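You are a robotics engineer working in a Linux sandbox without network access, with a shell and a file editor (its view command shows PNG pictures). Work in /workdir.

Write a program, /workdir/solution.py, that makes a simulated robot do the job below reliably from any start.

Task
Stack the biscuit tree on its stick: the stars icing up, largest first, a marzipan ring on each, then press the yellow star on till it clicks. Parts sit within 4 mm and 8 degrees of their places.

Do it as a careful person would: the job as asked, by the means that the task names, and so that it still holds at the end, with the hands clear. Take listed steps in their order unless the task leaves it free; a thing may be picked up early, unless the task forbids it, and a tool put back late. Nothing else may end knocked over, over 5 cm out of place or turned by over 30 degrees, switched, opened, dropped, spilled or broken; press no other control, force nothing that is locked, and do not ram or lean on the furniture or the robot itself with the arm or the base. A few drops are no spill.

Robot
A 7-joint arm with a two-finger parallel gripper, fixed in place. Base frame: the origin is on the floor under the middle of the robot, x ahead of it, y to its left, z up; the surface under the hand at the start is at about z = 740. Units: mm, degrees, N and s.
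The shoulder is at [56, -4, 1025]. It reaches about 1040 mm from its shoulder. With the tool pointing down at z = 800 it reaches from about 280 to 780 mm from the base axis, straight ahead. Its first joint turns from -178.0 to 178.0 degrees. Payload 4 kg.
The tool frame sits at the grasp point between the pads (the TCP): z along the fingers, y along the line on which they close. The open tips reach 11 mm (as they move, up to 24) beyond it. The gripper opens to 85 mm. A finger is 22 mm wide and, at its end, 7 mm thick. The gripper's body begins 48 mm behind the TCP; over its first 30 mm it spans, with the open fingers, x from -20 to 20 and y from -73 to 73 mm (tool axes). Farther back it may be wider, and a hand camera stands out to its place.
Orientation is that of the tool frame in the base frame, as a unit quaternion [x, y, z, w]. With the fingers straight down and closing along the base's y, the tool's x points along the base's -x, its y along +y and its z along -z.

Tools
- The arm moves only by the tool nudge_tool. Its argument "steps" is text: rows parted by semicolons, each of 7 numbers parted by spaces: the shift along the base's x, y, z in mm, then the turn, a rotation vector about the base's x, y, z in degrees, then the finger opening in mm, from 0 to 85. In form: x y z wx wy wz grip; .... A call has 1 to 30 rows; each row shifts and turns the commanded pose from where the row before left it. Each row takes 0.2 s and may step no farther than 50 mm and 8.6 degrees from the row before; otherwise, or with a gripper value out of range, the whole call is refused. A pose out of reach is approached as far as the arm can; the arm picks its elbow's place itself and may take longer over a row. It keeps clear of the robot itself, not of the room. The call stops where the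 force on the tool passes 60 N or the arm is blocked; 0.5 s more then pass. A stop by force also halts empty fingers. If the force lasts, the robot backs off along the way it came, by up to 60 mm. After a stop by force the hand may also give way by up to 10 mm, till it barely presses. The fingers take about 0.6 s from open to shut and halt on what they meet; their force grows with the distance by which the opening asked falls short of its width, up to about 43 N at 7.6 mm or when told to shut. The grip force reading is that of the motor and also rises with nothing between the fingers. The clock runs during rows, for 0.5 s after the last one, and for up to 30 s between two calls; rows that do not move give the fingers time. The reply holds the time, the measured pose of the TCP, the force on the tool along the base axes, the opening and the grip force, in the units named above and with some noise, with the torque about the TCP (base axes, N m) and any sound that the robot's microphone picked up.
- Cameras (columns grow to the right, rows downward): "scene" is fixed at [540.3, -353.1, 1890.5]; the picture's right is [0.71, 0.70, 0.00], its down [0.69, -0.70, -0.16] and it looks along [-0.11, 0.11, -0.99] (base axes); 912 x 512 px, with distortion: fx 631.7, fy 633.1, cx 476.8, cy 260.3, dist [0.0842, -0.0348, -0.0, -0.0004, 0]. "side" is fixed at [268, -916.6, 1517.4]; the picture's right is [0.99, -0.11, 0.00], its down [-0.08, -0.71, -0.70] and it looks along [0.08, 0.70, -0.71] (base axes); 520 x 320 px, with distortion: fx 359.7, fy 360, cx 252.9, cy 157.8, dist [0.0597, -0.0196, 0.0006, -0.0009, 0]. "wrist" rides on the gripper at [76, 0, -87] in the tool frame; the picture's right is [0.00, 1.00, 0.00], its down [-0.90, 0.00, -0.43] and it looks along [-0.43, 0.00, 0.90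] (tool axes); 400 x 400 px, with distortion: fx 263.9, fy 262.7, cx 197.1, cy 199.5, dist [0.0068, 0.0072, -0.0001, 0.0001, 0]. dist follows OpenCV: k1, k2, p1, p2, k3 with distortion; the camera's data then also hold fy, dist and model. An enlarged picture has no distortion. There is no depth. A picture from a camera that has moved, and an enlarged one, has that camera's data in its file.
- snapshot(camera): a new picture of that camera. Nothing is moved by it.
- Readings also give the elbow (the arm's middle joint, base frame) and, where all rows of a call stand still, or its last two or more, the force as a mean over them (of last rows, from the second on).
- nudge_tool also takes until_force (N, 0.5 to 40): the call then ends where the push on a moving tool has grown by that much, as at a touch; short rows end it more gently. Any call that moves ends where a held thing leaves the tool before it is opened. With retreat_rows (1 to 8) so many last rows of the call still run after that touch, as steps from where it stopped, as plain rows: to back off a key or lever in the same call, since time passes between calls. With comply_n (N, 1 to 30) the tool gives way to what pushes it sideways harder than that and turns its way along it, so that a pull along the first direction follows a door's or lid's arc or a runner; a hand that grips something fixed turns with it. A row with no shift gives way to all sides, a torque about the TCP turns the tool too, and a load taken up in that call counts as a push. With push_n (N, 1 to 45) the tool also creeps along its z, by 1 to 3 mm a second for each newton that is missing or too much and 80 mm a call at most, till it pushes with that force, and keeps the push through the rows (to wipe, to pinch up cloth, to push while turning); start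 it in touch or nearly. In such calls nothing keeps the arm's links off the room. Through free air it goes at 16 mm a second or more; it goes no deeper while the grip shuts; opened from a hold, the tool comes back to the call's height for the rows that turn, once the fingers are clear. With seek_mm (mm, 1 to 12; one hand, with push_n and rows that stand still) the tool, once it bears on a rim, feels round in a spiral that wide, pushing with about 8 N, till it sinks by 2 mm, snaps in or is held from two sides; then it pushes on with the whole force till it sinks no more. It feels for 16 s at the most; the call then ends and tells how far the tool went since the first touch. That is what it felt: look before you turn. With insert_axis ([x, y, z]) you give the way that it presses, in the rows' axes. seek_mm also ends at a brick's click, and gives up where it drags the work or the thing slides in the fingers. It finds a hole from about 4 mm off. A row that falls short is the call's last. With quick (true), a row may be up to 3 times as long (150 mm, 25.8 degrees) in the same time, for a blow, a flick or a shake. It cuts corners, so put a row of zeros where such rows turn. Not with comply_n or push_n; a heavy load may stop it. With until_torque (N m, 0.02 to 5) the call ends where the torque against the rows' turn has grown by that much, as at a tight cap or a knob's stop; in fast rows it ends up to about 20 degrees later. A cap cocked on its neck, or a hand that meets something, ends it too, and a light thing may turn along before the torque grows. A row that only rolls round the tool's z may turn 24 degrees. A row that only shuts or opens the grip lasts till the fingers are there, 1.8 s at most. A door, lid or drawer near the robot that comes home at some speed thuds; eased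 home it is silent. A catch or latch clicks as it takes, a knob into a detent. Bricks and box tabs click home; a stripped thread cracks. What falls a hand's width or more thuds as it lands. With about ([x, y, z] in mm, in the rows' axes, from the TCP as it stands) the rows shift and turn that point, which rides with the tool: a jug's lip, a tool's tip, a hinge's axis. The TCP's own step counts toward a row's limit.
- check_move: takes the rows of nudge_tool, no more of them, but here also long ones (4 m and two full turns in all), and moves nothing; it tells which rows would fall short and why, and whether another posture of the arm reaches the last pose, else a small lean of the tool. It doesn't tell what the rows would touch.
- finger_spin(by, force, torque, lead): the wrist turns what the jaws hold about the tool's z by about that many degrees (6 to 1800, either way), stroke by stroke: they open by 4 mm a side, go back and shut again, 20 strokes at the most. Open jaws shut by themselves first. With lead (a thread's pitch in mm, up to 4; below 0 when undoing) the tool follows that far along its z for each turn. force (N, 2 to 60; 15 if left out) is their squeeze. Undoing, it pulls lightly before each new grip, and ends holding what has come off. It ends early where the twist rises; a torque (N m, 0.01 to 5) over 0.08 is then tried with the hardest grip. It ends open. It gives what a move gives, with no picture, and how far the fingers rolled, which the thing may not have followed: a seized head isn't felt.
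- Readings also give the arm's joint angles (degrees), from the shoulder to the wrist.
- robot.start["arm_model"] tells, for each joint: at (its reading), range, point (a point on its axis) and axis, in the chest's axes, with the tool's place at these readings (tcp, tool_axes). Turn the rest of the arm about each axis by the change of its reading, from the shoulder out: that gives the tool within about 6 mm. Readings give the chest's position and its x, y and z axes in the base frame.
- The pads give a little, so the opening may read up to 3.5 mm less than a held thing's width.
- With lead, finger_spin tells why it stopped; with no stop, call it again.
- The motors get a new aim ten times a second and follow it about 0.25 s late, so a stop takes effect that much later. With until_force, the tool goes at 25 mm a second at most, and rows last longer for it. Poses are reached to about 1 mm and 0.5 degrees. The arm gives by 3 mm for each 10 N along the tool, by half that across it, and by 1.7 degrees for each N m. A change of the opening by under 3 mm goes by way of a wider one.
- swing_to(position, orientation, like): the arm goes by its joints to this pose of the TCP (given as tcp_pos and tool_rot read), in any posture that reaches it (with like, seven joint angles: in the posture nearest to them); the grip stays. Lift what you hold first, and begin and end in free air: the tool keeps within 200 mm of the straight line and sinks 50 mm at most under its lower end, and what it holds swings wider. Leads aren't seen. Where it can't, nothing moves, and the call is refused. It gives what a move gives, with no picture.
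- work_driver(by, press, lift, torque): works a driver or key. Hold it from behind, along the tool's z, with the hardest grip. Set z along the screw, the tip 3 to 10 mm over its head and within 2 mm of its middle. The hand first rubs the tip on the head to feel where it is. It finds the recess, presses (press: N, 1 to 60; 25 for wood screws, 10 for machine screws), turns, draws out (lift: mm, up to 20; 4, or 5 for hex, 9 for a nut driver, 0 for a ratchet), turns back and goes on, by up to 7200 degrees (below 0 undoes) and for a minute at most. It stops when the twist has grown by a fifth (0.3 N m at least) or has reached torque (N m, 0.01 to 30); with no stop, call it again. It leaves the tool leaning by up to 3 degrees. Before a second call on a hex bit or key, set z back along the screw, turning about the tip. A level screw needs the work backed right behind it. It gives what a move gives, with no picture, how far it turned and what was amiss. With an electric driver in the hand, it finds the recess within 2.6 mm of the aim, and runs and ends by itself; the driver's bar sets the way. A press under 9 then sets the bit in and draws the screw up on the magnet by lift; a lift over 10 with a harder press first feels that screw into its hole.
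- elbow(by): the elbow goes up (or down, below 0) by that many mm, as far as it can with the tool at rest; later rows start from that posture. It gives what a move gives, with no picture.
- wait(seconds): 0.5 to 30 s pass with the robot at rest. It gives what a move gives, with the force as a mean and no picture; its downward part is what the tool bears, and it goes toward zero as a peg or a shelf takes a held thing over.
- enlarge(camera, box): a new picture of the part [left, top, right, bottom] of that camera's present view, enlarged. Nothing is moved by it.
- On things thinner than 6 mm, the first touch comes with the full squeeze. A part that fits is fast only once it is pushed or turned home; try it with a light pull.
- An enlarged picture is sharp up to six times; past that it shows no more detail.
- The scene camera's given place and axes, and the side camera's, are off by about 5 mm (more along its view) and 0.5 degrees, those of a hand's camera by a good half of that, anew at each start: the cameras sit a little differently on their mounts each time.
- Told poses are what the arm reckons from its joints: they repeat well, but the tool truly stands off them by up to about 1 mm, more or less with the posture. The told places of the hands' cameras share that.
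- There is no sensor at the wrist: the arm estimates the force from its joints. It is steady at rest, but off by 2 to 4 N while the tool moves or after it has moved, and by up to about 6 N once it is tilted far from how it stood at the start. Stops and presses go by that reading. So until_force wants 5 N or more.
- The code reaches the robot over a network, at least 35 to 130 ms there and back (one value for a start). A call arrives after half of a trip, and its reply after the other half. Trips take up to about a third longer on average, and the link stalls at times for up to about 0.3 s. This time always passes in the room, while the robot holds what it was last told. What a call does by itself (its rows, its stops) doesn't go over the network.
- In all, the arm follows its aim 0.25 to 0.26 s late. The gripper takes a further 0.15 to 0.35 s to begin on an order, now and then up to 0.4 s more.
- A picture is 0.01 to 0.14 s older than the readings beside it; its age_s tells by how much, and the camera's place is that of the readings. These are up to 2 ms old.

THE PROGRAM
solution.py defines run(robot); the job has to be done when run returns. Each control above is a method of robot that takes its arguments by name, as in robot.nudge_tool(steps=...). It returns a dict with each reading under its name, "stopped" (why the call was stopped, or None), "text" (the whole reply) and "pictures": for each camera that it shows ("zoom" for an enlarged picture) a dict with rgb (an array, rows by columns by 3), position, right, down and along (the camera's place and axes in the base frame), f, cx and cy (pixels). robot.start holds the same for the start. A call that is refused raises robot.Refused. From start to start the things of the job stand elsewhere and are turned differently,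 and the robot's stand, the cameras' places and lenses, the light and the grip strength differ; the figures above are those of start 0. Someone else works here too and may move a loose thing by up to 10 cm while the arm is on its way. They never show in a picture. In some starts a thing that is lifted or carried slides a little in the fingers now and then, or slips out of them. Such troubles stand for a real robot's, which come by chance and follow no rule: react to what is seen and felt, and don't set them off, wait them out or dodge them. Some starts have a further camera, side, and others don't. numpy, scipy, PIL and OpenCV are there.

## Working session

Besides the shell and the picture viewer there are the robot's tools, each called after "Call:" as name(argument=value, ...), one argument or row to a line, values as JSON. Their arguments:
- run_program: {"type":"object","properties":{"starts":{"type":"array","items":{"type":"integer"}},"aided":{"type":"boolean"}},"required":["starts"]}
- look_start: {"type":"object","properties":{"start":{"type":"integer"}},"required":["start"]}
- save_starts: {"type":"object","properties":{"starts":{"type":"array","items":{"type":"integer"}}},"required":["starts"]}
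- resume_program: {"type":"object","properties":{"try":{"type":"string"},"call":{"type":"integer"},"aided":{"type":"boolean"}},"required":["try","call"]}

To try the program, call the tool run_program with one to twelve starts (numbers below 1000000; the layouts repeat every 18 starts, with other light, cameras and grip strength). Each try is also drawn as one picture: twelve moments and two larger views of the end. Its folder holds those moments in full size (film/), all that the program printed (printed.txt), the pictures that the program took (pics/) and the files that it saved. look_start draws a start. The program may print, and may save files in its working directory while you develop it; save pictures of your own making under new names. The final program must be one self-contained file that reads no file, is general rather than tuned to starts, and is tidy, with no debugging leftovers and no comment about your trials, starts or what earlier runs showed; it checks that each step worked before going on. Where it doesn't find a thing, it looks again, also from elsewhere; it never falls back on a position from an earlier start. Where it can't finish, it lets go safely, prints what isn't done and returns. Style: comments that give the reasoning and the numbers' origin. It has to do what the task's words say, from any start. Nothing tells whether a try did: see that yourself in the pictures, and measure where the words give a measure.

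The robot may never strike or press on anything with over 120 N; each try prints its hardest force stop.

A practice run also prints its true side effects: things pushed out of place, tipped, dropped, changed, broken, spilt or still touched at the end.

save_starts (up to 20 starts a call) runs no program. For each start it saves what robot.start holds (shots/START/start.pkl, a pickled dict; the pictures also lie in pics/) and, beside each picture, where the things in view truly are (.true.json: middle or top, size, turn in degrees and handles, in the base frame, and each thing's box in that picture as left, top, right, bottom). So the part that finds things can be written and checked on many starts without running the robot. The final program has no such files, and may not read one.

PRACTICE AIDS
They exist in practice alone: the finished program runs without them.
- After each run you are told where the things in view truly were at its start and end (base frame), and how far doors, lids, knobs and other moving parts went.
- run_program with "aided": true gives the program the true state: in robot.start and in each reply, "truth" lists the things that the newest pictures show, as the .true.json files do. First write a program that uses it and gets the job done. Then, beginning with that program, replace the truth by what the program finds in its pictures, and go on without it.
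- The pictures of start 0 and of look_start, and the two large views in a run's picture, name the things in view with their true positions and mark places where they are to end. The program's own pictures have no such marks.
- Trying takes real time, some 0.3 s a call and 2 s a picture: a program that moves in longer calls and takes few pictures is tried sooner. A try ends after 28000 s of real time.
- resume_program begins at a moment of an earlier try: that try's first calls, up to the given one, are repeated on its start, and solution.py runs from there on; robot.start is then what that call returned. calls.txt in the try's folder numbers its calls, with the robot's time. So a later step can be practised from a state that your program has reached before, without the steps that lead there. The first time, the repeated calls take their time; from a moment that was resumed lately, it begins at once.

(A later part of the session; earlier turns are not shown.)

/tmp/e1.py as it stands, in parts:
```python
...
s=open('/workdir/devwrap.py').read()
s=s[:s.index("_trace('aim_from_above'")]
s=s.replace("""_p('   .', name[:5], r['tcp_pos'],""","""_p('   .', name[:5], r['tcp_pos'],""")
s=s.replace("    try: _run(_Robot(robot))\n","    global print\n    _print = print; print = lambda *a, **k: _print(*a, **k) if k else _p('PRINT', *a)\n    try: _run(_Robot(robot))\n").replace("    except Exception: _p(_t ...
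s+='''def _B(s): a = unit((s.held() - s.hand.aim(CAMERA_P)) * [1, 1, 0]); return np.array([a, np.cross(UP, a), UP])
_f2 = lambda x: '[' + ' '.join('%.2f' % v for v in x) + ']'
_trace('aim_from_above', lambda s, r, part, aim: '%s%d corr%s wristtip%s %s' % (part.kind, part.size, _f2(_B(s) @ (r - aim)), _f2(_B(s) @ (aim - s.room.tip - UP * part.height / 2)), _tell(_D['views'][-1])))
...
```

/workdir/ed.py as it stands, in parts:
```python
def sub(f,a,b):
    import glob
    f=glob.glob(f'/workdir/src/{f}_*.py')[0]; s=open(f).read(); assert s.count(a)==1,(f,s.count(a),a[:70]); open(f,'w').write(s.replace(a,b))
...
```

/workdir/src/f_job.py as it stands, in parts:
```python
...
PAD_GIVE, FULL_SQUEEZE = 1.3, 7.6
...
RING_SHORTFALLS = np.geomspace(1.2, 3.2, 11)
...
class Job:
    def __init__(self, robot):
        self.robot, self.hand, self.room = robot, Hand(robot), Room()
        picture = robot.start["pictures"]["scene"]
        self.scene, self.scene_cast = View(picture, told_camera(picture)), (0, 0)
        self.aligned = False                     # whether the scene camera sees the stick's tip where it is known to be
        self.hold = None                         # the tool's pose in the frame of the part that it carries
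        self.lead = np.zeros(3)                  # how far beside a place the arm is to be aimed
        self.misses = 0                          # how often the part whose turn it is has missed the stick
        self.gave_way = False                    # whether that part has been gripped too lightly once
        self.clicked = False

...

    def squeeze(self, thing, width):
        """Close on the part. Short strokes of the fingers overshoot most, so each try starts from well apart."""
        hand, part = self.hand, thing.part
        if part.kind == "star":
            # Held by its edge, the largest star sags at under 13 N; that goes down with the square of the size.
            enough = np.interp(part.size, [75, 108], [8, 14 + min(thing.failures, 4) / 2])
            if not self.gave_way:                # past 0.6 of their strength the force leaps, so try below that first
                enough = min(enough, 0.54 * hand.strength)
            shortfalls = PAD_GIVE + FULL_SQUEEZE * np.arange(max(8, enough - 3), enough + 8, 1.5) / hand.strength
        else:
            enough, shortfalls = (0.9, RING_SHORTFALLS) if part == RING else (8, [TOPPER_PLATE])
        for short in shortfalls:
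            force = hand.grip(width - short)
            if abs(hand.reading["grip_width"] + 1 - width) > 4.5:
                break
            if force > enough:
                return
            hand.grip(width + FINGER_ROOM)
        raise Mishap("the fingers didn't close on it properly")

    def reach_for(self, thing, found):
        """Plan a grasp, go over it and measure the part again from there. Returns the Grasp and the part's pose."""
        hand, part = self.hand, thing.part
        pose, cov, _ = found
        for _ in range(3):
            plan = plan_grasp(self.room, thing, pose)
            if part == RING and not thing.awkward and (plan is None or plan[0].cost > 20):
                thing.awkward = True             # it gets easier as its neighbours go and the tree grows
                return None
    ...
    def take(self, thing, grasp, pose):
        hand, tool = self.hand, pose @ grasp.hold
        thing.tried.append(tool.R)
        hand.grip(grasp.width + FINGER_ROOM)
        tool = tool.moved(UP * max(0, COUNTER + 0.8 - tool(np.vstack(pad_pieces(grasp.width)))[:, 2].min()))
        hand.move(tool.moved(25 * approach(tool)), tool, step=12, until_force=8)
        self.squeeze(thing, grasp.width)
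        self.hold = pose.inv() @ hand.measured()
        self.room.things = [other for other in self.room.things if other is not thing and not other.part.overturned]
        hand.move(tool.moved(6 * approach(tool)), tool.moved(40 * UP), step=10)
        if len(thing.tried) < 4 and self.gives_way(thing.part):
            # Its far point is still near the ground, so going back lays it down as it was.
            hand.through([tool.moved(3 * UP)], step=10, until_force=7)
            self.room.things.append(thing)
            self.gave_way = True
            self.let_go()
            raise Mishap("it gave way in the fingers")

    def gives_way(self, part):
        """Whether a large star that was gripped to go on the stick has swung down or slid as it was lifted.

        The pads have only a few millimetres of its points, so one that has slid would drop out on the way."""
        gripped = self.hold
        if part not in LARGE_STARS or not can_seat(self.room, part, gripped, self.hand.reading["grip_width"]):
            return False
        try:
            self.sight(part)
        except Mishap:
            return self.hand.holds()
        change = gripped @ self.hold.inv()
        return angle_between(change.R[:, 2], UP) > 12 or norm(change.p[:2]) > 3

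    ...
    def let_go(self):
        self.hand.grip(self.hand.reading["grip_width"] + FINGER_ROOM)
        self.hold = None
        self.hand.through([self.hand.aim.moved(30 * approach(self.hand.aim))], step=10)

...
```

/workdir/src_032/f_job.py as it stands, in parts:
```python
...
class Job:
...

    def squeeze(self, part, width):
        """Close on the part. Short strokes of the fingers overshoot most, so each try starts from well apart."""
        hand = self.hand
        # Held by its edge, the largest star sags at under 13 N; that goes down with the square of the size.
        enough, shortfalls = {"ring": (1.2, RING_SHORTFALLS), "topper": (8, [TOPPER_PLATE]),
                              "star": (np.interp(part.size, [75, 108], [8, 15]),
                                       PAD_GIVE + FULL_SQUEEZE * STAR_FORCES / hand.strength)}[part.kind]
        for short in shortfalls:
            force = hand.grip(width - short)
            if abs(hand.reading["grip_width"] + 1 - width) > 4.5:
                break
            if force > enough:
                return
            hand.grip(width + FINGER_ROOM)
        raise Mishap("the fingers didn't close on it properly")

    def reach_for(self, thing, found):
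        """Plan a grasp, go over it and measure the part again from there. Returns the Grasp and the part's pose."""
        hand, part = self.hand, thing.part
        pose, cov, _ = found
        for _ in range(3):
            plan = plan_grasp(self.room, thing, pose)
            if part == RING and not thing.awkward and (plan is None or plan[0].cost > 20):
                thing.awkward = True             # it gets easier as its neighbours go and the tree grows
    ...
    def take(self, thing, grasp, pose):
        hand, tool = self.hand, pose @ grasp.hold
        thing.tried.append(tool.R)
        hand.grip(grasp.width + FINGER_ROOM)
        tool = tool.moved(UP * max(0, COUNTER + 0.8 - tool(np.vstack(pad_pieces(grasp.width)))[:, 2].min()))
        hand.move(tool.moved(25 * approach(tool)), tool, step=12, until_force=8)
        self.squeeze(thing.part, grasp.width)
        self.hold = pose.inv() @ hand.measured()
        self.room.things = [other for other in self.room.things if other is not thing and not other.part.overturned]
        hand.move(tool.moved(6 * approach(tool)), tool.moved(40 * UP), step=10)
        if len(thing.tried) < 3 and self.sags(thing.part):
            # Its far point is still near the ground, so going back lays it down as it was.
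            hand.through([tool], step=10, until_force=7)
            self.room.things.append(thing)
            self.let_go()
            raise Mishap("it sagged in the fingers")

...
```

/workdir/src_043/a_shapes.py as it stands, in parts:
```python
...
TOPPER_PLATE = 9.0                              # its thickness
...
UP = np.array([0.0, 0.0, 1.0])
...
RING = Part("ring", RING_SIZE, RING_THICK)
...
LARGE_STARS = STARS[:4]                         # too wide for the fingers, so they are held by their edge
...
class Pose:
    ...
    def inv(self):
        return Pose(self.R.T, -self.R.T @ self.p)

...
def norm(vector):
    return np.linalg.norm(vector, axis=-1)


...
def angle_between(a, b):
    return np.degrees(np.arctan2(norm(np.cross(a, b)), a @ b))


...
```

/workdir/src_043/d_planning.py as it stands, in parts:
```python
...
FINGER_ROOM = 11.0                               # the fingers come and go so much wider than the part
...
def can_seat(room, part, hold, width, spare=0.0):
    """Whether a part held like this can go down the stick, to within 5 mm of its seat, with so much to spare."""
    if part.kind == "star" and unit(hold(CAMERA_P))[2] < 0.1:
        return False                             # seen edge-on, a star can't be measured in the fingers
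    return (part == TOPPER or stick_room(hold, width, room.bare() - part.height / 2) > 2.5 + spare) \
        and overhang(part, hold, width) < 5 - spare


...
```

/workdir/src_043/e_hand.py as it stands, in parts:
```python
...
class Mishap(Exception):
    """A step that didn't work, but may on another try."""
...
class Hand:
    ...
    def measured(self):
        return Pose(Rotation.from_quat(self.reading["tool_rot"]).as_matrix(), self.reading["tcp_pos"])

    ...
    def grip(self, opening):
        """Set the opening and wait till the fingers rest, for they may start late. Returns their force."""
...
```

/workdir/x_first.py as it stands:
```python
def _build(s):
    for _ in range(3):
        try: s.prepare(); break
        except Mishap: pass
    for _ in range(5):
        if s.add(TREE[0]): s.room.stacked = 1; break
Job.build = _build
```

Call:
run_program(
  starts=[40,112,108,36,125],
  aided=true,
)

```text
start 40: the program ran to its end; ended at 170 s after 116 calls; force stops 0; side effects: tree star0 is still touched; picture: runs/048_start40/film.png
truly, at the start (base frame, mm): tree stand middle [541.0, -293.0, 834.0], turned -136.0 degrees; star biscuit middle [732.0, -258.0, 760.0], turned -57.0 degrees; marzipan ring middle [704.0, 66.0, 746.0], turned 162.0 degrees; star biscuit middle [473.0, -149.0, 745.0], turned -135.0 degrees; marzipan ring middle [809.0, -52.0, 746.0], turned 11.0 degrees; star biscuit middle [338.0, -307.0, 758.0], turned 83.0 degrees; marzipan ring middle [791.0, -124.0, 764.0], turned 34.0 degrees; star biscuit middle [645.0, -33.0, 763.0], turned -43.0 degrees; marzipan ring middle [584.0, -191.0, 746.0], turned -129.0 degrees; star biscuit middle [315.0, -654.0, 754.0], turned 18.0 degrees; marzipan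 ring middle [147.0, -358.0, 746.0], turned 74.0 degrees; star biscuit middle [667.0, -364.0, 745.0], turned -86.0 degrees; marzipan ring middle [398.0, -391.0, 764.0], turned -140.0 degrees; star biscuit middle [608.0, 58.0, 757.0], turned 146.0 degrees; marzipan ring middle [170.0, -433.0, 746.0], turned 68.0 degrees; sugar star middle [582.0, -402.0, 763.0], turned 55.0 degrees
truly, at the end (base frame, mm): tree stand middle [541.0, -293.0, 834.0], turned -136.0 degrees; star biscuit middle [742.0, -261.0, 980.0], turned -48.0 degrees; marzipan ring middle [704.0, 66.0, 746.0], turned 162.0 degrees; star biscuit middle [473.0, -149.0, 745.0], turned -135.0 degrees; marzipan ring middle [809.0, -52.0, 746.0], turned 11.0 degrees; star biscuit middle [338.0, -307.0, 758.0], turned 83.0 degrees; marzipan ring middle [791.0, -124.0, 764.0], turned 34.0 degrees; star biscuit middle [645.0, -33.0, 763.0], turned -43.0 degrees; marzipan ring middle [584.0, -191.0, 746.0], turned -129.0 degrees; star biscuit middle [315.0, -654.0, 754.0], turned 18.0 degrees; marzipan ring middle [147.0, -358.0, 746.0], turned 74.0 degrees; star biscuit middle [667.0, -364.0, 745.0], turned -86.0 degrees; marzipan ring middle [398.0, -391.0, 764.0], turned -140.0 degrees; star biscuit middle [608.0, 58.0, 757.0], turned 146.0 degrees; marzipan ring middle [170.0, -433.0, 746.0], turned 68.0 degrees; sugar star middle [582.0, -402.0, 763.0], turned 55.0 degrees
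stacked 0 real 191 cpu 18

start 112: the program ran to its end; ended at 159 s after 113 calls; force stops 0; side effects: tree star0 is still touched; picture: runs/048_start112/film.png
truly, at the start (base frame, mm): tree stand middle [541.0, -293.0, 834.0], turned -136.0 degrees; star biscuit middle [732.0, -258.0, 760.0], turned -57.0 degrees; marzipan ring middle [704.0, 66.0, 746.0], turned 162.0 degrees; star biscuit middle [473.0, -149.0, 745.0], turned -135.0 degrees; marzipan ring middle [809.0, -52.0, 746.0], turned 11.0 degrees; star biscuit middle [338.0, -307.0, 758.0], turned 83.0 degrees; marzipan ring middle [791.0, -124.0, 764.0], turned 34.0 degrees; star biscuit middle [645.0, -33.0, 763.0], turned -43.0 degrees; marzipan ring middle [584.0, -191.0, 746.0], turned -128.0 degrees; star biscuit middle [315.0, -654.0, 754.0], turned 18.0 degrees; marzipan ring middle [147.0, -358.0, 746.0], turned 74.0 degrees; star biscuit middle [667.0, -364.0, 745.0], turned -86.0 degrees; marzipan ring middle [398.0, -391.0, 764.0], turned -140.0 degrees; star biscuit middle [608.0, 58.0, 757.0], turned 146.0 degrees; marzipan ring middle [170.0, -433.0, 746.0], turned 68.0 degrees; sugar star middle [582.0, -402.0, 763.0], turned 55.0 degrees
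truly, at the end (base frame, mm): tree stand middle [541.0, -293.0, 834.0], turned -136.0 degrees; star biscuit middle [711.0, -243.0, 988.0], turned -57.0 degrees; marzipan ring middle [704.0, 66.0, 746.0], turned 162.0 degrees; star biscuit middle [473.0, -149.0, 745.0], turned -135.0 degrees; marzipan ring middle [809.0, -52.0, 746.0], turned 11.0 degrees; star biscuit middle [338.0, -307.0, 758.0], turned 83.0 degrees; marzipan ring middle [791.0, -124.0, 764.0], turned 34.0 degrees; star biscuit middle [645.0, -33.0, 763.0], turned -43.0 degrees; marzipan ring middle [584.0, -191.0, 746.0], turned -128.0 degrees; star biscuit middle [315.0, -654.0, 754.0], turned 18.0 degrees; marzipan ring middle [147.0, -358.0, 746.0], turned 74.0 degrees; star biscuit middle [667.0, -364.0, 745.0], turned -86.0 degrees; marzipan ring middle [398.0, -391.0, 764.0], turned -140.0 degrees; star biscuit middle [608.0, 59.0, 757.0], turned 146.0 degrees; marzipan ring middle [170.0, -433.0, 746.0], turned 68.0 degrees; sugar star middle [582.0, -402.0, 763.0], turned 55.0 degrees
stacked 0 real 179 cpu 16

start 108: the program ran to its end; ended at 89 s after 49 calls; force stops 0; side effects: tree star0 is still touched; picture: runs/048_start108/film.png
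truly, at the start (base frame, mm): tree stand middle [581.0, -171.0, 834.0], turned -133.0 degrees; star biscuit middle [693.0, 188.0, 759.0], turned 152.0 degrees; marzipan ring middle [579.0, 142.0, 746.0], turned -81.0 degrees; star biscuit middle [238.0, -354.0, 755.0], turned 146.0 degrees; marzipan ring middle [563.0, -264.0, 746.0], turned -74.0 degrees; star biscuit middle [595.0, -459.0, 745.0], turned 164.0 degrees; marzipan ring middle [861.0, 36.0, 746.0], turned 78.0 degrees; star biscuit middle [685.0, -55.0, 763.0], turned 11.0 degrees; marzipan ring middle [341.0, -267.0, 764.0], turned -77.0 degrees; star biscuit middle [462.0, -515.0, 745.0], turned -29.0 degrees; marzipan ring middle [474.0, -102.0, 746.0], turned -86.0 degrees; star biscuit middle [858.0, -54.0, 761.0], turned -135.0 degrees; marzipan ring middle [373.0, -211.0, 764.0], turned -168.0 degrees; star biscuit middle [757.0, -199.0, 745.0], turned -79.0 degrees; marzipan ring middle [323.0, -125.0, 746.0], turned -148.0 degrees; sugar star middle [650.0, -266.0, 763.0], turned 59.0 degrees
truly, at the end (base frame, mm): tree stand middle [581.0, -171.0, 834.0], turned -133.0 degrees; star biscuit middle [695.0, 187.0, 978.0], turned 151.0 degrees; marzipan ring middle [579.0, 142.0, 746.0], turned -81.0 degrees; star biscuit middle [238.0, -354.0, 755.0], turned 146.0 degrees; marzipan ring middle [563.0, -264.0, 746.0], turned -74.0 degrees; star biscuit middle [595.0, -459.0, 745.0], turned 164.0 degrees; marzipan ring middle [861.0, 36.0, 746.0], turned 78.0 degrees; star biscuit middle [685.0, -55.0, 763.0], turned 11.0 degrees; marzipan ring middle [341.0, -267.0, 764.0], turned -77.0 degrees; star biscuit middle [462.0, -515.0, 745.0], turned -29.0 degrees; marzipan ring middle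 [474.0, -102.0, 746.0], turned -86.0 degrees; star biscuit middle [858.0, -54.0, 760.0], turned -135.0 degrees; marzipan ring middle [373.0, -211.0, 764.0], turned -168.0 degrees; star biscuit middle [757.0, -199.0, 745.0], turned -79.0 degrees; marzipan ring middle [323.0, -125.0, 746.0], turned -148.0 degrees; sugar star middle [650.0, -266.0, 763.0], turned 59.0 degrees
stacked 0 real 95 cpu 11

start 36: the program ran to its end; ended at 127 s after 71 calls; force stops 0; side effects: tree star0 is still touched; picture: runs/048_start36/film.png
truly, at the start (base frame, mm): tree stand middle [581.0, -171.0, 834.0], turned -133.0 degrees; star biscuit middle [693.0, 188.0, 759.0], turned 152.0 degrees; marzipan ring middle [579.0, 142.0, 746.0], turned -81.0 degrees; star biscuit middle [238.0, -354.0, 755.0], turned 146.0 degrees; marzipan ring middle [563.0, -264.0, 746.0], turned -74.0 degrees; star biscuit middle [595.0, -459.0, 745.0], turned 164.0 degrees; marzipan ring middle [861.0, 36.0, 746.0], turned 78.0 degrees; star biscuit middle [685.0, -55.0, 763.0], turned 11.0 degrees; marzipan ring middle [341.0, -267.0, 764.0], turned -77.0 degrees; star biscuit middle [462.0, -515.0, 745.0], turned -29.0 degrees; marzipan ring middle [474.0, -102.0, 746.0], turned -86.0 degrees; star biscuit middle [858.0, -54.0, 761.0], turned -135.0 degrees; marzipan ring middle [373.0, -211.0, 764.0], turned -168.0 degrees; star biscuit middle [757.0, -199.0, 745.0], turned -79.0 degrees; marzipan ring middle [323.0, -125.0, 746.0], turned -148.0 degrees; sugar star middle [650.0, -266.0, 763.0], turned 59.0 degrees
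truly, at the end (base frame, mm): tree stand middle [581.0, -171.0, 834.0], turned -133.0 degrees; star biscuit middle [698.0, 194.0, 984.0], turned 148.0 degrees; marzipan ring middle [579.0, 142.0, 746.0], turned -81.0 degrees; star biscuit middle [238.0, -354.0, 755.0], turned 146.0 degrees; marzipan ring middle [563.0, -264.0, 746.0], turned -74.0 degrees; star biscuit middle [595.0, -459.0, 745.0], turned 164.0 degrees; marzipan ring middle [861.0, 36.0, 746.0], turned 78.0 degrees; star biscuit middle [685.0, -55.0, 763.0], turned 11.0 degrees; marzipan ring middle [341.0, -267.0, 764.0], turned -77.0 degrees; star biscuit middle [462.0, -515.0, 745.0], turned -29.0 degrees; marzipan ring middle [474.0, -102.0, 746.0], turned -86.0 degrees; star biscuit middle [858.0, -55.0, 760.0], turned -135.0 degrees; marzipan ring middle [373.0, -211.0, 764.0], turned -168.0 degrees; star biscuit middle [757.0, -199.0, 745.0], turned -79.0 degrees; marzipan ring middle [323.0, -125.0, 746.0], turned -148.0 degrees; sugar star middle [650.0, -266.0, 763.0], turned 59.0 degrees
stacked 0 real 130 cpu 13

start 125: the program ran to its end; ended at 93 s after 63 calls; force stops 0; side effects: none; picture: runs/048_start125/film.png
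truly, at the start (base frame, mm): tree stand middle [444.0, 409.0, 834.0], turned 42.0 degrees; star biscuit middle [257.0, 661.0, 760.0], turned 113.0 degrees; marzipan ring middle [82.0, 362.0, 746.0], turned -12.0 degrees; star biscuit middle [523.0, 57.0, 763.0], turned -131.0 degrees; marzipan ring middle [348.0, 612.0, 746.0], turned 127.0 degrees; star biscuit middle [544.0, 278.0, 763.0], turned 1.0 degrees; marzipan ring middle [129.0, 631.0, 746.0], turned 13.0 degrees; star biscuit middle [314.0, 288.0, 745.0], turned -43.0 degrees; marzipan ring middle [593.0, 186.0, 764.0], turned -31.0 degrees; star biscuit middle [691.0, 252.0, 754.0], turned 14.0 degrees; marzipan ring middle [466.0, -23.0, 746.0], turned -33.0 degrees; star biscuit middle [9.0, 496.0, 745.0], turned -100.0 degrees; marzipan ring middle [420.0, 226.0, 764.0], turned 32.0 degrees; star biscuit middle [240.0, 522.0, 763.0], turned 43.0 degrees; marzipan ring middle [361.0, 93.0, 746.0], turned -149.0 degrees; sugar star middle [565.0, -23.0, 763.0], turned 98.0 degrees
truly, at the end (base frame, mm): tree stand middle [444.0, 409.0, 834.0], turned 42.0 degrees; star biscuit middle [269.0, 665.0, 758.0], turned 103.0 degrees; marzipan ring middle [82.0, 362.0, 746.0], turned -12.0 degrees; star biscuit middle [523.0, 57.0, 763.0], turned -131.0 degrees; marzipan ring middle [348.0, 612.0, 746.0], turned 127.0 degrees; star biscuit middle [544.0, 278.0, 763.0], turned 1.0 degrees; marzipan ring middle [129.0, 631.0, 746.0], turned 13.0 degrees; star biscuit middle [314.0, 288.0, 745.0], turned -43.0 degrees; marzipan ring middle [593.0, 186.0, 764.0], turned -31.0 degrees; star biscuit middle [691.0, 252.0, 754.0], turned 14.0 degrees; marzipan ring middle [466.0, -23.0, 746.0], turned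 -33.0 degrees; star biscuit middle [9.0, 496.0, 745.0], turned -100.0 degrees; marzipan ring middle [420.0, 226.0, 764.0], turned 32.0 degrees; star biscuit middle [240.0, 522.0, 763.0], turned 44.0 degrees; marzipan ring middle [361.0, 93.0, 746.0], turned -149.0 degrees; sugar star middle [565.0, -23.0, 763.0], turned 98.0 degrees
stacked 0 real 98 cpu 10
```

```bash
cd /workdir && for s in 40 112 108 36 125; do echo == $s; grep -E "TAKE|STROKE|plan star|MISHAP|[0-9] take " runs/048_start$s/dev.txt | cut -c1-170; done
```

```text
== 40
   72 #40 plan star 108 cost 3.0 lean 20 width 57 q[-22.  62.   0.  51.  -2.  64. 168.]
   82 #43 TAKE axis in tool [-0.34 0.00 -0.94] up in tool [-0.06 0.05 -1.00] pad low 767.2 tool-star [-34.58 14.54 29.66]
   89 #49 STROKE 52.6 F 10.7 w 56.8 d [1.15 -1.11 -0.42] rot [-0.25 -0.02 -0.97] m 0.92
   91 #52 STROKE 68.1 F 0.1 w 68.3 d [6.37 -3.44 -1.34] rot [-1.13 -1.41 -1.64] m 0.93
   94 #55 STROKE 52.1 F 12.5 w 57.1 d [6.66 -3.23 -1.10] rot [-1.38 -1.81 -1.97] m 0.94
   96 #58 STROKE 68.1 F 0.1 w 68.0 d [6.67 -3.28 -1.19] rot [-1.22 -1.47 -1.96] m 0.93
   98 #61 STROKE 51.7 F 12.4 w 57.1 d [6.77 -3.34 -1.15] rot [-1.29 -1.51 -2.08] m 0.93
  100 #64 STROKE 68.1 F 0.1 w 68.0 d [6.72 -3.34 -1.16] rot [-1.25 -1.49 -2.08] m 0.94
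  102 #67 STROKE 51.2 F 15.2 w 57.1 d [6.73 -3.42 -1.04] rot [-1.33 -1.56 -2.22] m 0.93
  104 #68 MISHAP take a move was cut short (stopped in row 5: the held thing left the tool; the commanded pose is now the measured one) | 28__grip_0 green n2 m0.93 p[ 736
  104 #69 MISHAP sight it slipped out of the fingers | 29_sight_0 green n1 m0.05 p[ 733.3 -258.8  794.4] d[ 1.2 -0.1 -2.9] tilt16.2 ERR[-7.7  2.2 36.4] t14
  133 #85 plan star 108 cost 2.3 lean 20 width 57 q[ -26.   62.    0.   52.  -11.   61. -161.]
  146 #89 TAKE axis in tool [-0.34 -0.00 -0.94] up in tool [-0.14 0.14 -0.98] pad low 759.6 tool-star [-37.82 9.70 27.61]
  153 #95 STROKE 52.4 F 10.6 w 56.8 d [1.18 0.45 -0.43] rot [-0.04 0.08 0.24] m 0.90
  155 #98 STROKE 68.1 F 0.1 w 68.3 d [1.13 0.45 -0.45] rot [-0.01 0.03 0.22] m 0.92
  157 #101 STROKE 51.9 F 12.5 w 56.8 d [0.92 0.41 -0.23] rot [0.03 -0.02 0.25] m 0.91
  159 #104 STROKE 68.1 F 0.1 w 68.0 d [1.11 0.39 -0.43] rot [-0.00 -0.01 0.23] m 0.93
  162 #107 STROKE 51.4 F 12.7 w 56.8 d [0.98 0.37 -0.29] rot [0.00 -0.07 0.26] m 0.92
  164 #110 STROKE 68.1 F 0.1 w 68.0 d [1.11 0.41 -0.42] rot [0.02 -0.03 0.24] m 0.93
  166 #113 STROKE 51.0 F 15.2 w 56.8 d [1.13 0.40 -0.26] rot [-0.03 -0.17 0.37] m 0.91
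  168 #115 take 45_sight_0 green n1 m0.93 p[ 741.4 -260.5  798.2] d[0.5 0.3 0.4] tilt14.3 ERR[-0.6  0.5  0.2] t14
== 112
   68 #36 plan star 108 cost 2.8 lean 20 width 57 q[-22.  62.   0.  51.  -2.  63. 168.]
   77 #39 TAKE axis in tool [-0.34 -0.00 -0.94] up in tool [-0.06 0.06 -1.00] pad low 766.9 tool-star [-34.70 14.53 29.52]
   84 #45 STROKE 52.7 F 8.2 w 57.2 d [0.51 -0.50 -0.16] rot [-0.17 -0.25 -0.47] m 0.91
   86 #48 STROKE 68.1 F 0.1 w 68.4 d [5.97 -2.99 -1.05] rot [-1.11 -1.47 -1.34] m 0.91
   88 #51 STROKE 52.2 F 10.2 w 57.2 d [6.33 -2.92 -1.10] rot [-1.34 -1.65 -1.84] m 0.91
   90 #54 STROKE 68.1 F 0.1 w 68.4 d [6.42 -2.93 -1.23] rot [-1.24 -1.48 -1.83] m 0.90
   93 #57 STROKE 51.7 F 9.9 w 57.2 d [6.39 -2.94 -1.12] rot [-1.31 -1.53 -1.96] m 0.90
   95 #60 STROKE 68.1 F 0.1 w 68.4 d [6.49 -2.96 -1.20] rot [-1.29 -1.51 -1.95] m 0.90
   97 #63 STROKE 51.1 F 12.4 w 57.2 d [6.48 -3.08 -1.21] rot [-1.40 -1.63 -2.10] m 0.92
   99 #65 MISHAP sight it can't be made out in the fingers | 27_sight_0 green n8 m0.13 p[ 714.3 -243.5  778.8] d[-7.6  6.7 -3. ] tilt50.5 ERR[-13.7  11.5  -2.2] t43 baked
  105 #69 MISHAP take it gave way in the fingers | 27_sight_0 green n8 m0.13 p[ 714.3 -243.5  778.8] d[-7.6  6.7 -3. ] tilt50.5 ERR[-13.7  11.5  -2.2] t43 baked n2 m0.31 
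  116 #76 plan star 108 cost 7.1 lean 25 width 57 q[ -35.   73.    0.   33.  -25.   77. -116.]
  129 #80 TAKE axis in tool [-0.42 0.00 -0.91] up in tool [-0.33 0.25 -0.91] pad low 748.2 tool-star [-34.50 -29.59 20.09]
  136 #86 STROKE 51.6 F 10.4 w 57.2 d [1.37 -0.30 -0.41] rot [-0.09 0.06 -0.12] m 0.89
  139 #89 STROKE 68.1 F 0.1 w 68.4 d [1.01 -0.25 -0.28] rot [-0.06 0.07 -0.15] m 0.91
  141 #92 STROKE 51.0 F 12.2 w 57.2 d [1.28 -0.39 -0.50] rot [-0.10 0.02 -0.16] m 0.90
  143 #95 STROKE 68.1 F 0.1 w 68.0 d [1.04 -0.35 -0.43] rot [-0.10 0.09 -0.22] m 0.90
  146 #98 STROKE 50.5 F 12.3 w 57.2 d [1.29 -0.40 -0.51] rot [-0.10 0.03 -0.17] m 0.90
  148 #101 STROKE 68.1 F 0.1 w 68.0 d [0.88 -0.37 -0.40] rot [-0.12 0.10 -0.24] m 0.90
  150 #104 STROKE 49.9 F 14.2 w 57.2 d [1.31 -0.48 -0.58] rot [-0.13 0.04 -0.22] m 0.91
  153 #107 STROKE 68.1 F 0.1 w 68.0 d [0.96 -0.42 -0.46] rot [-0.13 0.09 -0.26] m 0.90
  155 #110 STROKE 49.4 F 16.6 w 56.9 d [1.33 -0.65 -0.52] rot [-0.11 -0.01 -0.39] m 0.90
  157 #112 take 40_sight_0 green n1 m0.92 p[ 738.6 -261.4  798.7] d[ 0.9 -0.1 -0.3] tilt15.2 ERR[ 0.6  0.6 -0.3] t15
== 108
   66 #36 plan star 108 cost 0.6 lean 20 width 57 q[  14.   56.    0.   65.    0.   56. -139.]
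   79 #40 TAKE axis in tool [-0.34 0.00 -0.94] up in tool [-0.04 -0.04 -1.00] pad low 767.8 tool-star [-16.75 -32.54 30.77]
   85 #46 STROKE 53.0 F 14.1 w 56.9 d [0.67 -0.63 -0.20] rot [-0.36 -0.33 -1.06] m 0.93
   87 #48 take 21_sight_0 green n1 m0.93 p[695.1 187.3 799.2] d[ 0.9 -0.4  0. ] tilt17.3 ERR[ 0.1  0.3 -0.8] t17
== 36
   64 #36 plan star 108 cost 0.6 lean 20 width 57 q[  14.   56.    0.   65.    0.   57. -139.]
   76 #40 TAKE axis in tool [-0.34 0.00 -0.94] up in tool [-0.04 -0.04 -1.00] pad low 768.5 tool-star [-16.67 -32.46 30.90]
   83 #46 STROKE 52.8 F 11.5 w 57.1 d [1.50 -1.40 -0.35] rot [-0.28 -0.48 -1.39] m 0.90
   91 #52 MISHAP take it gave way in the fingers | 21_sight_0 green n1 m0.88 p[692.5 185.3 787.8] d[ -0.1  -2.2 -11.8] tilt31.8 ERR[ 0.5  1.3 -2.2] t32
  107 #59 plan star 108 cost 1.4 lean 20 width 57 q[ 28.  57.   0.  69.  24.  54. 131.]
  116 #62 TAKE axis in tool [-0.34 0.00 -0.94] up in tool [-0.24 -0.24 -0.94] pad low 751.3 tool-star [-41.24 5.96 23.46]
  123 #68 STROKE 51.5 F 16.0 w 56.8 d [0.74 -0.55 -0.22] rot [-0.08 -0.34 -0.50] m 0.93
  125 #70 take 26_sight_0 green n1 m0.92 p[698.  193.9 797.1] d[ 0.1 -0.7  0.1] tilt15.1 ERR[-1.  -0.1  0.1] t15
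== 125
   63 #38 plan star 108 cost 1.0 lean 20 width 57 q[ 79.  65.   0.  46.   6.  71. 130.]
   74 #42 TAKE axis in tool [-0.34 0.00 -0.94] up in tool [-0.06 -0.08 -0.99] pad low 766.4 tool-star [-36.14 -11.12 29.27]
   81 #48 STROKE 52.5 F 11.4 w 56.8 d [0.41 0.35 -0.01] rot [0.12 -0.20 0.30] m 0.93
   84 #51 STROKE 68.1 F 0.1 w 68.3 d [7.06 4.13 -1.39] rot [1.22 -1.68 0.80] m 0.93
   86 #54 STROKE 52.1 F 11.6 w 57.1 d [7.97 3.56 -1.23] rot [1.72 -1.79 2.07] m 0.91
   88 #57 STROKE 68.1 F 0.0 w 68.3 d [8.07 3.51 -1.48] rot [1.59 -1.63 2.09] m 0.91
   90 #60 STROKE 51.7 F 14.1 w 57.1 d [8.14 3.60 -1.33] rot [1.52 -1.75 2.23] m 0.91
   92 #62 MISHAP sight it slipped out of the fingers | 25_sight_0 green n1 m0.04 p[256.2 662.2 803.5] d[-0.1  1.1  2.3] tilt14.3 ERR[-11.8  -1.8  45.5] t14
   92 #62 take 25_sight_0 green n1 m0.04 p[256.2 662.2 803.5] d[-0.1  1.1  2.3] tilt14.3 ERR[-11.8  -1.8  45.5] t14
```

```bash
cd /workdir && grep -n "LARGE_STARS" src/*.py; cat > sh2.py <<'EOF'
import re,glob,numpy as np,sys
V=lambda s:np.array([float(x) for x in s.split()])
R=[]
for f in sorted(glob.glob(f'runs/{sys.argv[1]}/dev.txt')):
    cur=None
    for l in open(f):
        m=re.search(r'plan (\w+) (\S+) cost (\S+) lean (\S+) width (\S+)',l)
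        if m: cur=(m[1],float(m[2]),m[4],float(m[5])); nsq=0; W=cur[3]; pw=0; t0=None; taken=False
        m=re.search(r'#(\d+) +\. \w+ \[(.*?)\] .* g (\S+) (\S+) ',l)
        if m and cur:
            w=float(m[3]); F=float(m[4]); nsq+= W+7<pw<W+14 and w<W+3; pw=w
        if cur and cur[0]=='star':
            m=re.search(r'#\d+ (MISHAP )?(reach_for|sight) .*?green n\d+ m(\S+) p\[(.*?)\] d\[(.*?)\] tilt(\S+)',l)
            if m and m[2]=='reach_for': t0=float(m[6])
            elif m and t0 is not None:
                R.append((cur[1],f[5:-8],cur[3],nsq,t0,np.linalg.norm(V(m[5])[:2]),float(m[3]),m[1] or '')); cur=None
for r in sorted(R):
    if r[4]>4 and (r[3]>1 or r[5]>2.5) or r[5]>3 or r[7]: print('%d %s w%d n%d t0 %.0f d %.1f m%.2f %s'%r)
print(len(R), sum(r[4]>4 for r in R))
EOF
python3 sh2.py '0[3-4][2-7]_*'
```

```text
src/a_shapes.py:43:LARGE_STARS = STARS[:4]                         # too wide for the fingers, so they are held by their edge
src/f_job.py:326:        if part not in LARGE_STARS or not can_seat(self.room, part, gripped, self.hand.reading["grip_width"]):
src/f_job.py:578:                    span = unit((low - tool.p) * [1, 1, 0]) * part.size * (part in LARGE_STARS)
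48 036_start102 w48 n4 t0 0 d 0.0 m0.00 MISHAP 
58 036_start101 w58 n3 t0 21 d 0.6 m0.75 
58 036_start103 w58 n3 t0 29 d 6.6 m0.84 
68 032_start24 w68 n1 t0 30 d 0.0 m0.00 MISHAP 
68 036_start101 w68 n3 t0 18 d 0.7 m0.69 
68 036_start47 w68 n1 t0 27 d 0.0 m0.00 MISHAP 
68 037_start107 w68 n2 t0 18 d 1.3 m0.70 
68 037_start112 w68 n2 t0 18 d 0.7 m0.74 
68 042_start119 w68 n1 t0 27 d 2.7 m0.64 
78 036_start103 w42 n3 t0 17 d 0.2 m0.89 
78 036_start39 w42 n2 t0 16 d 0.5 m0.79 
78 037_start111 w42 n2 t0 17 d 0.8 m0.81 
78 042_start120 w42 n1 t0 0 d 0.4 m0.05 MISHAP 
88 032_start24 w47 n3 t0 13 d 1.4 m0.86 
88 032_start33 w47 n2 t0 15 d 0.4 m0.87 
88 033_start40 w47 n2 t0 18 d 1.3 m0.94 
88 036_start104 w47 n2 t0 15 d 0.3 m0.88 
88 036_start105 w47 n4 t0 15 d 1.2 m0.97 
88 036_start106 w47 n2 t0 13 d 0.4 m0.92 
88 037_start112 w47 n4 t0 18 d 2.3 m0.95 
88 037_start114 w47 n3 t0 13 d 0.4 m0.91 
88 037_start115 w47 n2 t0 16 d 0.4 m0.96 
88 037_start116 w47 n2 t0 15 d 1.0 m0.93 
88 042_start109 w47 n2 t0 15 d 0.7 m0.88 
88 042_start110 w47 n2 t0 15 d 1.3 m0.89 
98 032_start33 w52 n4 t0 13 d 0.4 m0.84 
98 036_start101 w52 n4 t0 12 d 0.5 m0.90 
98 036_start105 w52 n3 t0 13 d 0.2 m0.94 
98 042_start108 w52 n2 t0 12 d 0.1 m0.86 
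108 032_start23 w57 n5 t0 15 d 0.9 m0.69 
108 032_start33 w57 n4 t0 0 d 4.0 m0.92 
108 033_start40 w57 n4 t0 15 d 0.5 m0.91 
108 033_start40 w57 n4 t0 17 d 0.1 m0.06 MISHAP 
108 033_start43 w57 n2 t0 14 d 0.6 m0.82 
108 037_start107 w57 n2 t0 14 d 0.3 m0.93 
108 037_start107 w57 n2 t0 17 d 1.4 m0.05 MISHAP 
108 037_start108 w57 n2 t0 18 d 5.2 m0.92 
108 037_start112 w57 n4 t0 15 d 0.9 m0.91 
108 037_start112 w57 n5 t0 17 d 0.6 m0.88 
108 037_start113 w57 n2 t0 15 d 1.6 m0.75 
108 037_start115 w57 n3 t0 14 d 0.5 m0.89 
108 042_start108 w57 n2 t0 15 d 0.4 m0.93 
108 042_start108 w57 n2 t0 18 d 5.4 m0.91 
108 042_start113 w57 n2 t0 15 d 0.9 m0.73 
108 047_start112 w57 n4 t0 17 d 5.4 m0.73 
108 047_start112 w57 n5 t0 15 d 1.5 m0.90 
108 047_start40 w57 n4 t0 14 d 0.7 m0.93 
108 047_start40 w57 n4 t0 17 d 0.2 m0.05 MISHAP 
332 85
```

```bash
cd /workdir && python3 - <<'EOF'
from ed import *
s=open('src/f_job.py').read()
a=s.index("    def squeeze(self, thing, width):"); b=s.index("    def reach_for(")
s=s[:a]+'''    def squeeze(self, part, width):
        """Close on the part. Short strokes of the fingers overshoot most, so each try starts from well apart."""
        hand = self.hand
        if part.kind == "star":
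            # Held by its edge, the largest star sags at under 12 N and sits firm at 14 N; smaller ones need less.
            # Past 0.6 of their strength the fingers' force leaps, so weak ones go that far only when they must.
            most = 14 if self.gave_way else max(12, 0.54 * hand.strength)
            enough = min(np.interp(part.size, [75, 108], [8, 14]), most)
            forces = np.arange(max(8, enough - 3), enough + 8, 1.5)
            # No stroke asks for the full squeeze, even if the star is half a millimetre wider than thought.
            shortfalls = np.minimum(PAD_GIVE + FULL_SQUEEZE * forces / hand.strength, FULL_SQUEEZE - 0.5)
        else:
            enough, shortfalls = (0.9, RING_SHORTFALLS) if part == RING else (8, [TOPPER_PLATE])
        for short in shortfalls:
            force = hand.grip(width - short)
            if abs(hand.reading["grip_width"] + 1 - width) > 4.5:
                break
            if force > enough * (0.8 if short == shortfalls[-1] else 1):
                return
            hand.grip(width + FINGER_ROOM)
        raise Mishap("the fingers didn't close on it properly")

'''+s[b:]
open('src/f_job.py','w').write(s)
sub('f',"""        self.squeeze(thing, grasp.width)
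        self.hold = pose.inv() @ hand.measured()
""","""        self.squeeze(thing.part, grasp.width)
        self.hold = pose.inv() @ hand.measured()
        # A star that leans on a board's edge may slide down it between two strokes.
        if angle_between(pose.R[:, 2], UP) > 4 and self.gives_way(thing):
            self.let_go()
            raise Mishap("it slid away as it was gripped")
""")
sub('f',"if len(thing.tried) < 4 and self.gives_way(thing.part):","if self.gives_way(thing):")
sub('f','''    def gives_way(self, part):
        """Whether a large star that was gripped to go on the stick has swung down or slid as it was lifted.

        The pads have only a few millimetres of its points, so one that has slid would drop out on the way."""
        gripped = self.hold
        if part not in LARGE_STARS or not can_seat(self.room, part, gripped, self.hand.reading["grip_width"]):
            return False
''','''    def gives_way(self, thing):
        """Whether a large star that was gripped to go on the stick has swung down or slid, and is worth a new grip.

        The pads have only a few millimetres of its points, so one that has slid would drop out on the way."""
        part, gripped, width = thing.part, self.hold, self.hand.reading["grip_width"]
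        if part not in LARGE_STARS or len(thing.tried) > 4 or not can_seat(self.room, part, gripped, width):
            return False
''')
sub('f',"# whether that part has been gripped too lightly once","# whether that part has given trouble while it was held")
EOF
diff src_043/f_job.py src/f_job.py; ./build.sh dev x_first.py
```

```text
27a28
>         self.gave_way = False                    # whether that part has given trouble while it was held
249c250
<     def squeeze(self, thing, width):
---
>     def squeeze(self, part, width):
251c252
<         hand, part = self.hand, thing.part
---
>         hand = self.hand
253,255c254,260
<             # Held by its edge, the largest star sags at under 13 N; that goes down with the square of the size.
<             enough = np.interp(part.size, [75, 108], [8, 14 + min(thing.failures, 4) / 2])
<             shortfalls = PAD_GIVE + FULL_SQUEEZE * np.arange(max(8, enough - 3), enough + 8, 1.5) / hand.strength
---
>             # Held by its edge, the largest star sags at under 12 N and sits firm at 14 N; smaller ones need less.
>             # Past 0.6 of their strength the fingers' force leaps, so weak ones go that far only when they must.
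>             most = 14 if self.gave_way else max(12, 0.54 * hand.strength)
>             enough = min(np.interp(part.size, [75, 108], [8, 14]), most)
>             forces = np.arange(max(8, enough - 3), enough + 8, 1.5)
>             # No stroke asks for the full squeeze, even if the star is half a millimetre wider than thought.
>             shortfalls = np.minimum(PAD_GIVE + FULL_SQUEEZE * forces / hand.strength, FULL_SQUEEZE - 0.5)
262c267
<             if force > enough:
---
>             if force > enough * (0.8 if short == shortfalls[-1] else 1):
306c311
<         self.squeeze(thing, grasp.width)
---
>         self.squeeze(thing.part, grasp.width)
307a313,316
>         # A star that leans on a board's edge may slide down it between two strokes.
>         if angle_between(pose.R[:, 2], UP) > 4 and self.gives_way(thing):
>             self.let_go()
>             raise Mishap("it slid away as it was gripped")
310c319
<         if len(thing.tried) < 4 and self.gives_way(thing.part):
---
>         if self.gives_way(thing):
313a323
>             self.gave_way = True
317,318c327,328
<     def gives_way(self, part):
<         """Whether a large star that was gripped to go on the stick has swung down or slid as it was lifted.
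---
>     def gives_way(self, thing):
>         """Whether a large star that was gripped to go on the stick has swung down or slid, and is worth a new grip.
321,322c331,332
<         gripped = self.hold
<         if part not in LARGE_STARS or not can_seat(self.room, part, gripped, self.hand.reading["grip_width"]):
---
>         part, gripped, width = thing.part, self.hold, self.hand.reading["grip_width"]
>         if part not in LARGE_STARS or len(thing.tried) > 4 or not can_seat(self.room, part, gripped, width):
617a628
>             self.gave_way |= self.hold is not None
638c649
<             self.room.stacked, self.misses = self.room.stacked + 1, 0
---
>             self.room.stacked, self.misses, self.gave_way = self.room.stacked + 1, 0, False
1919 /workdir/solution.py
```

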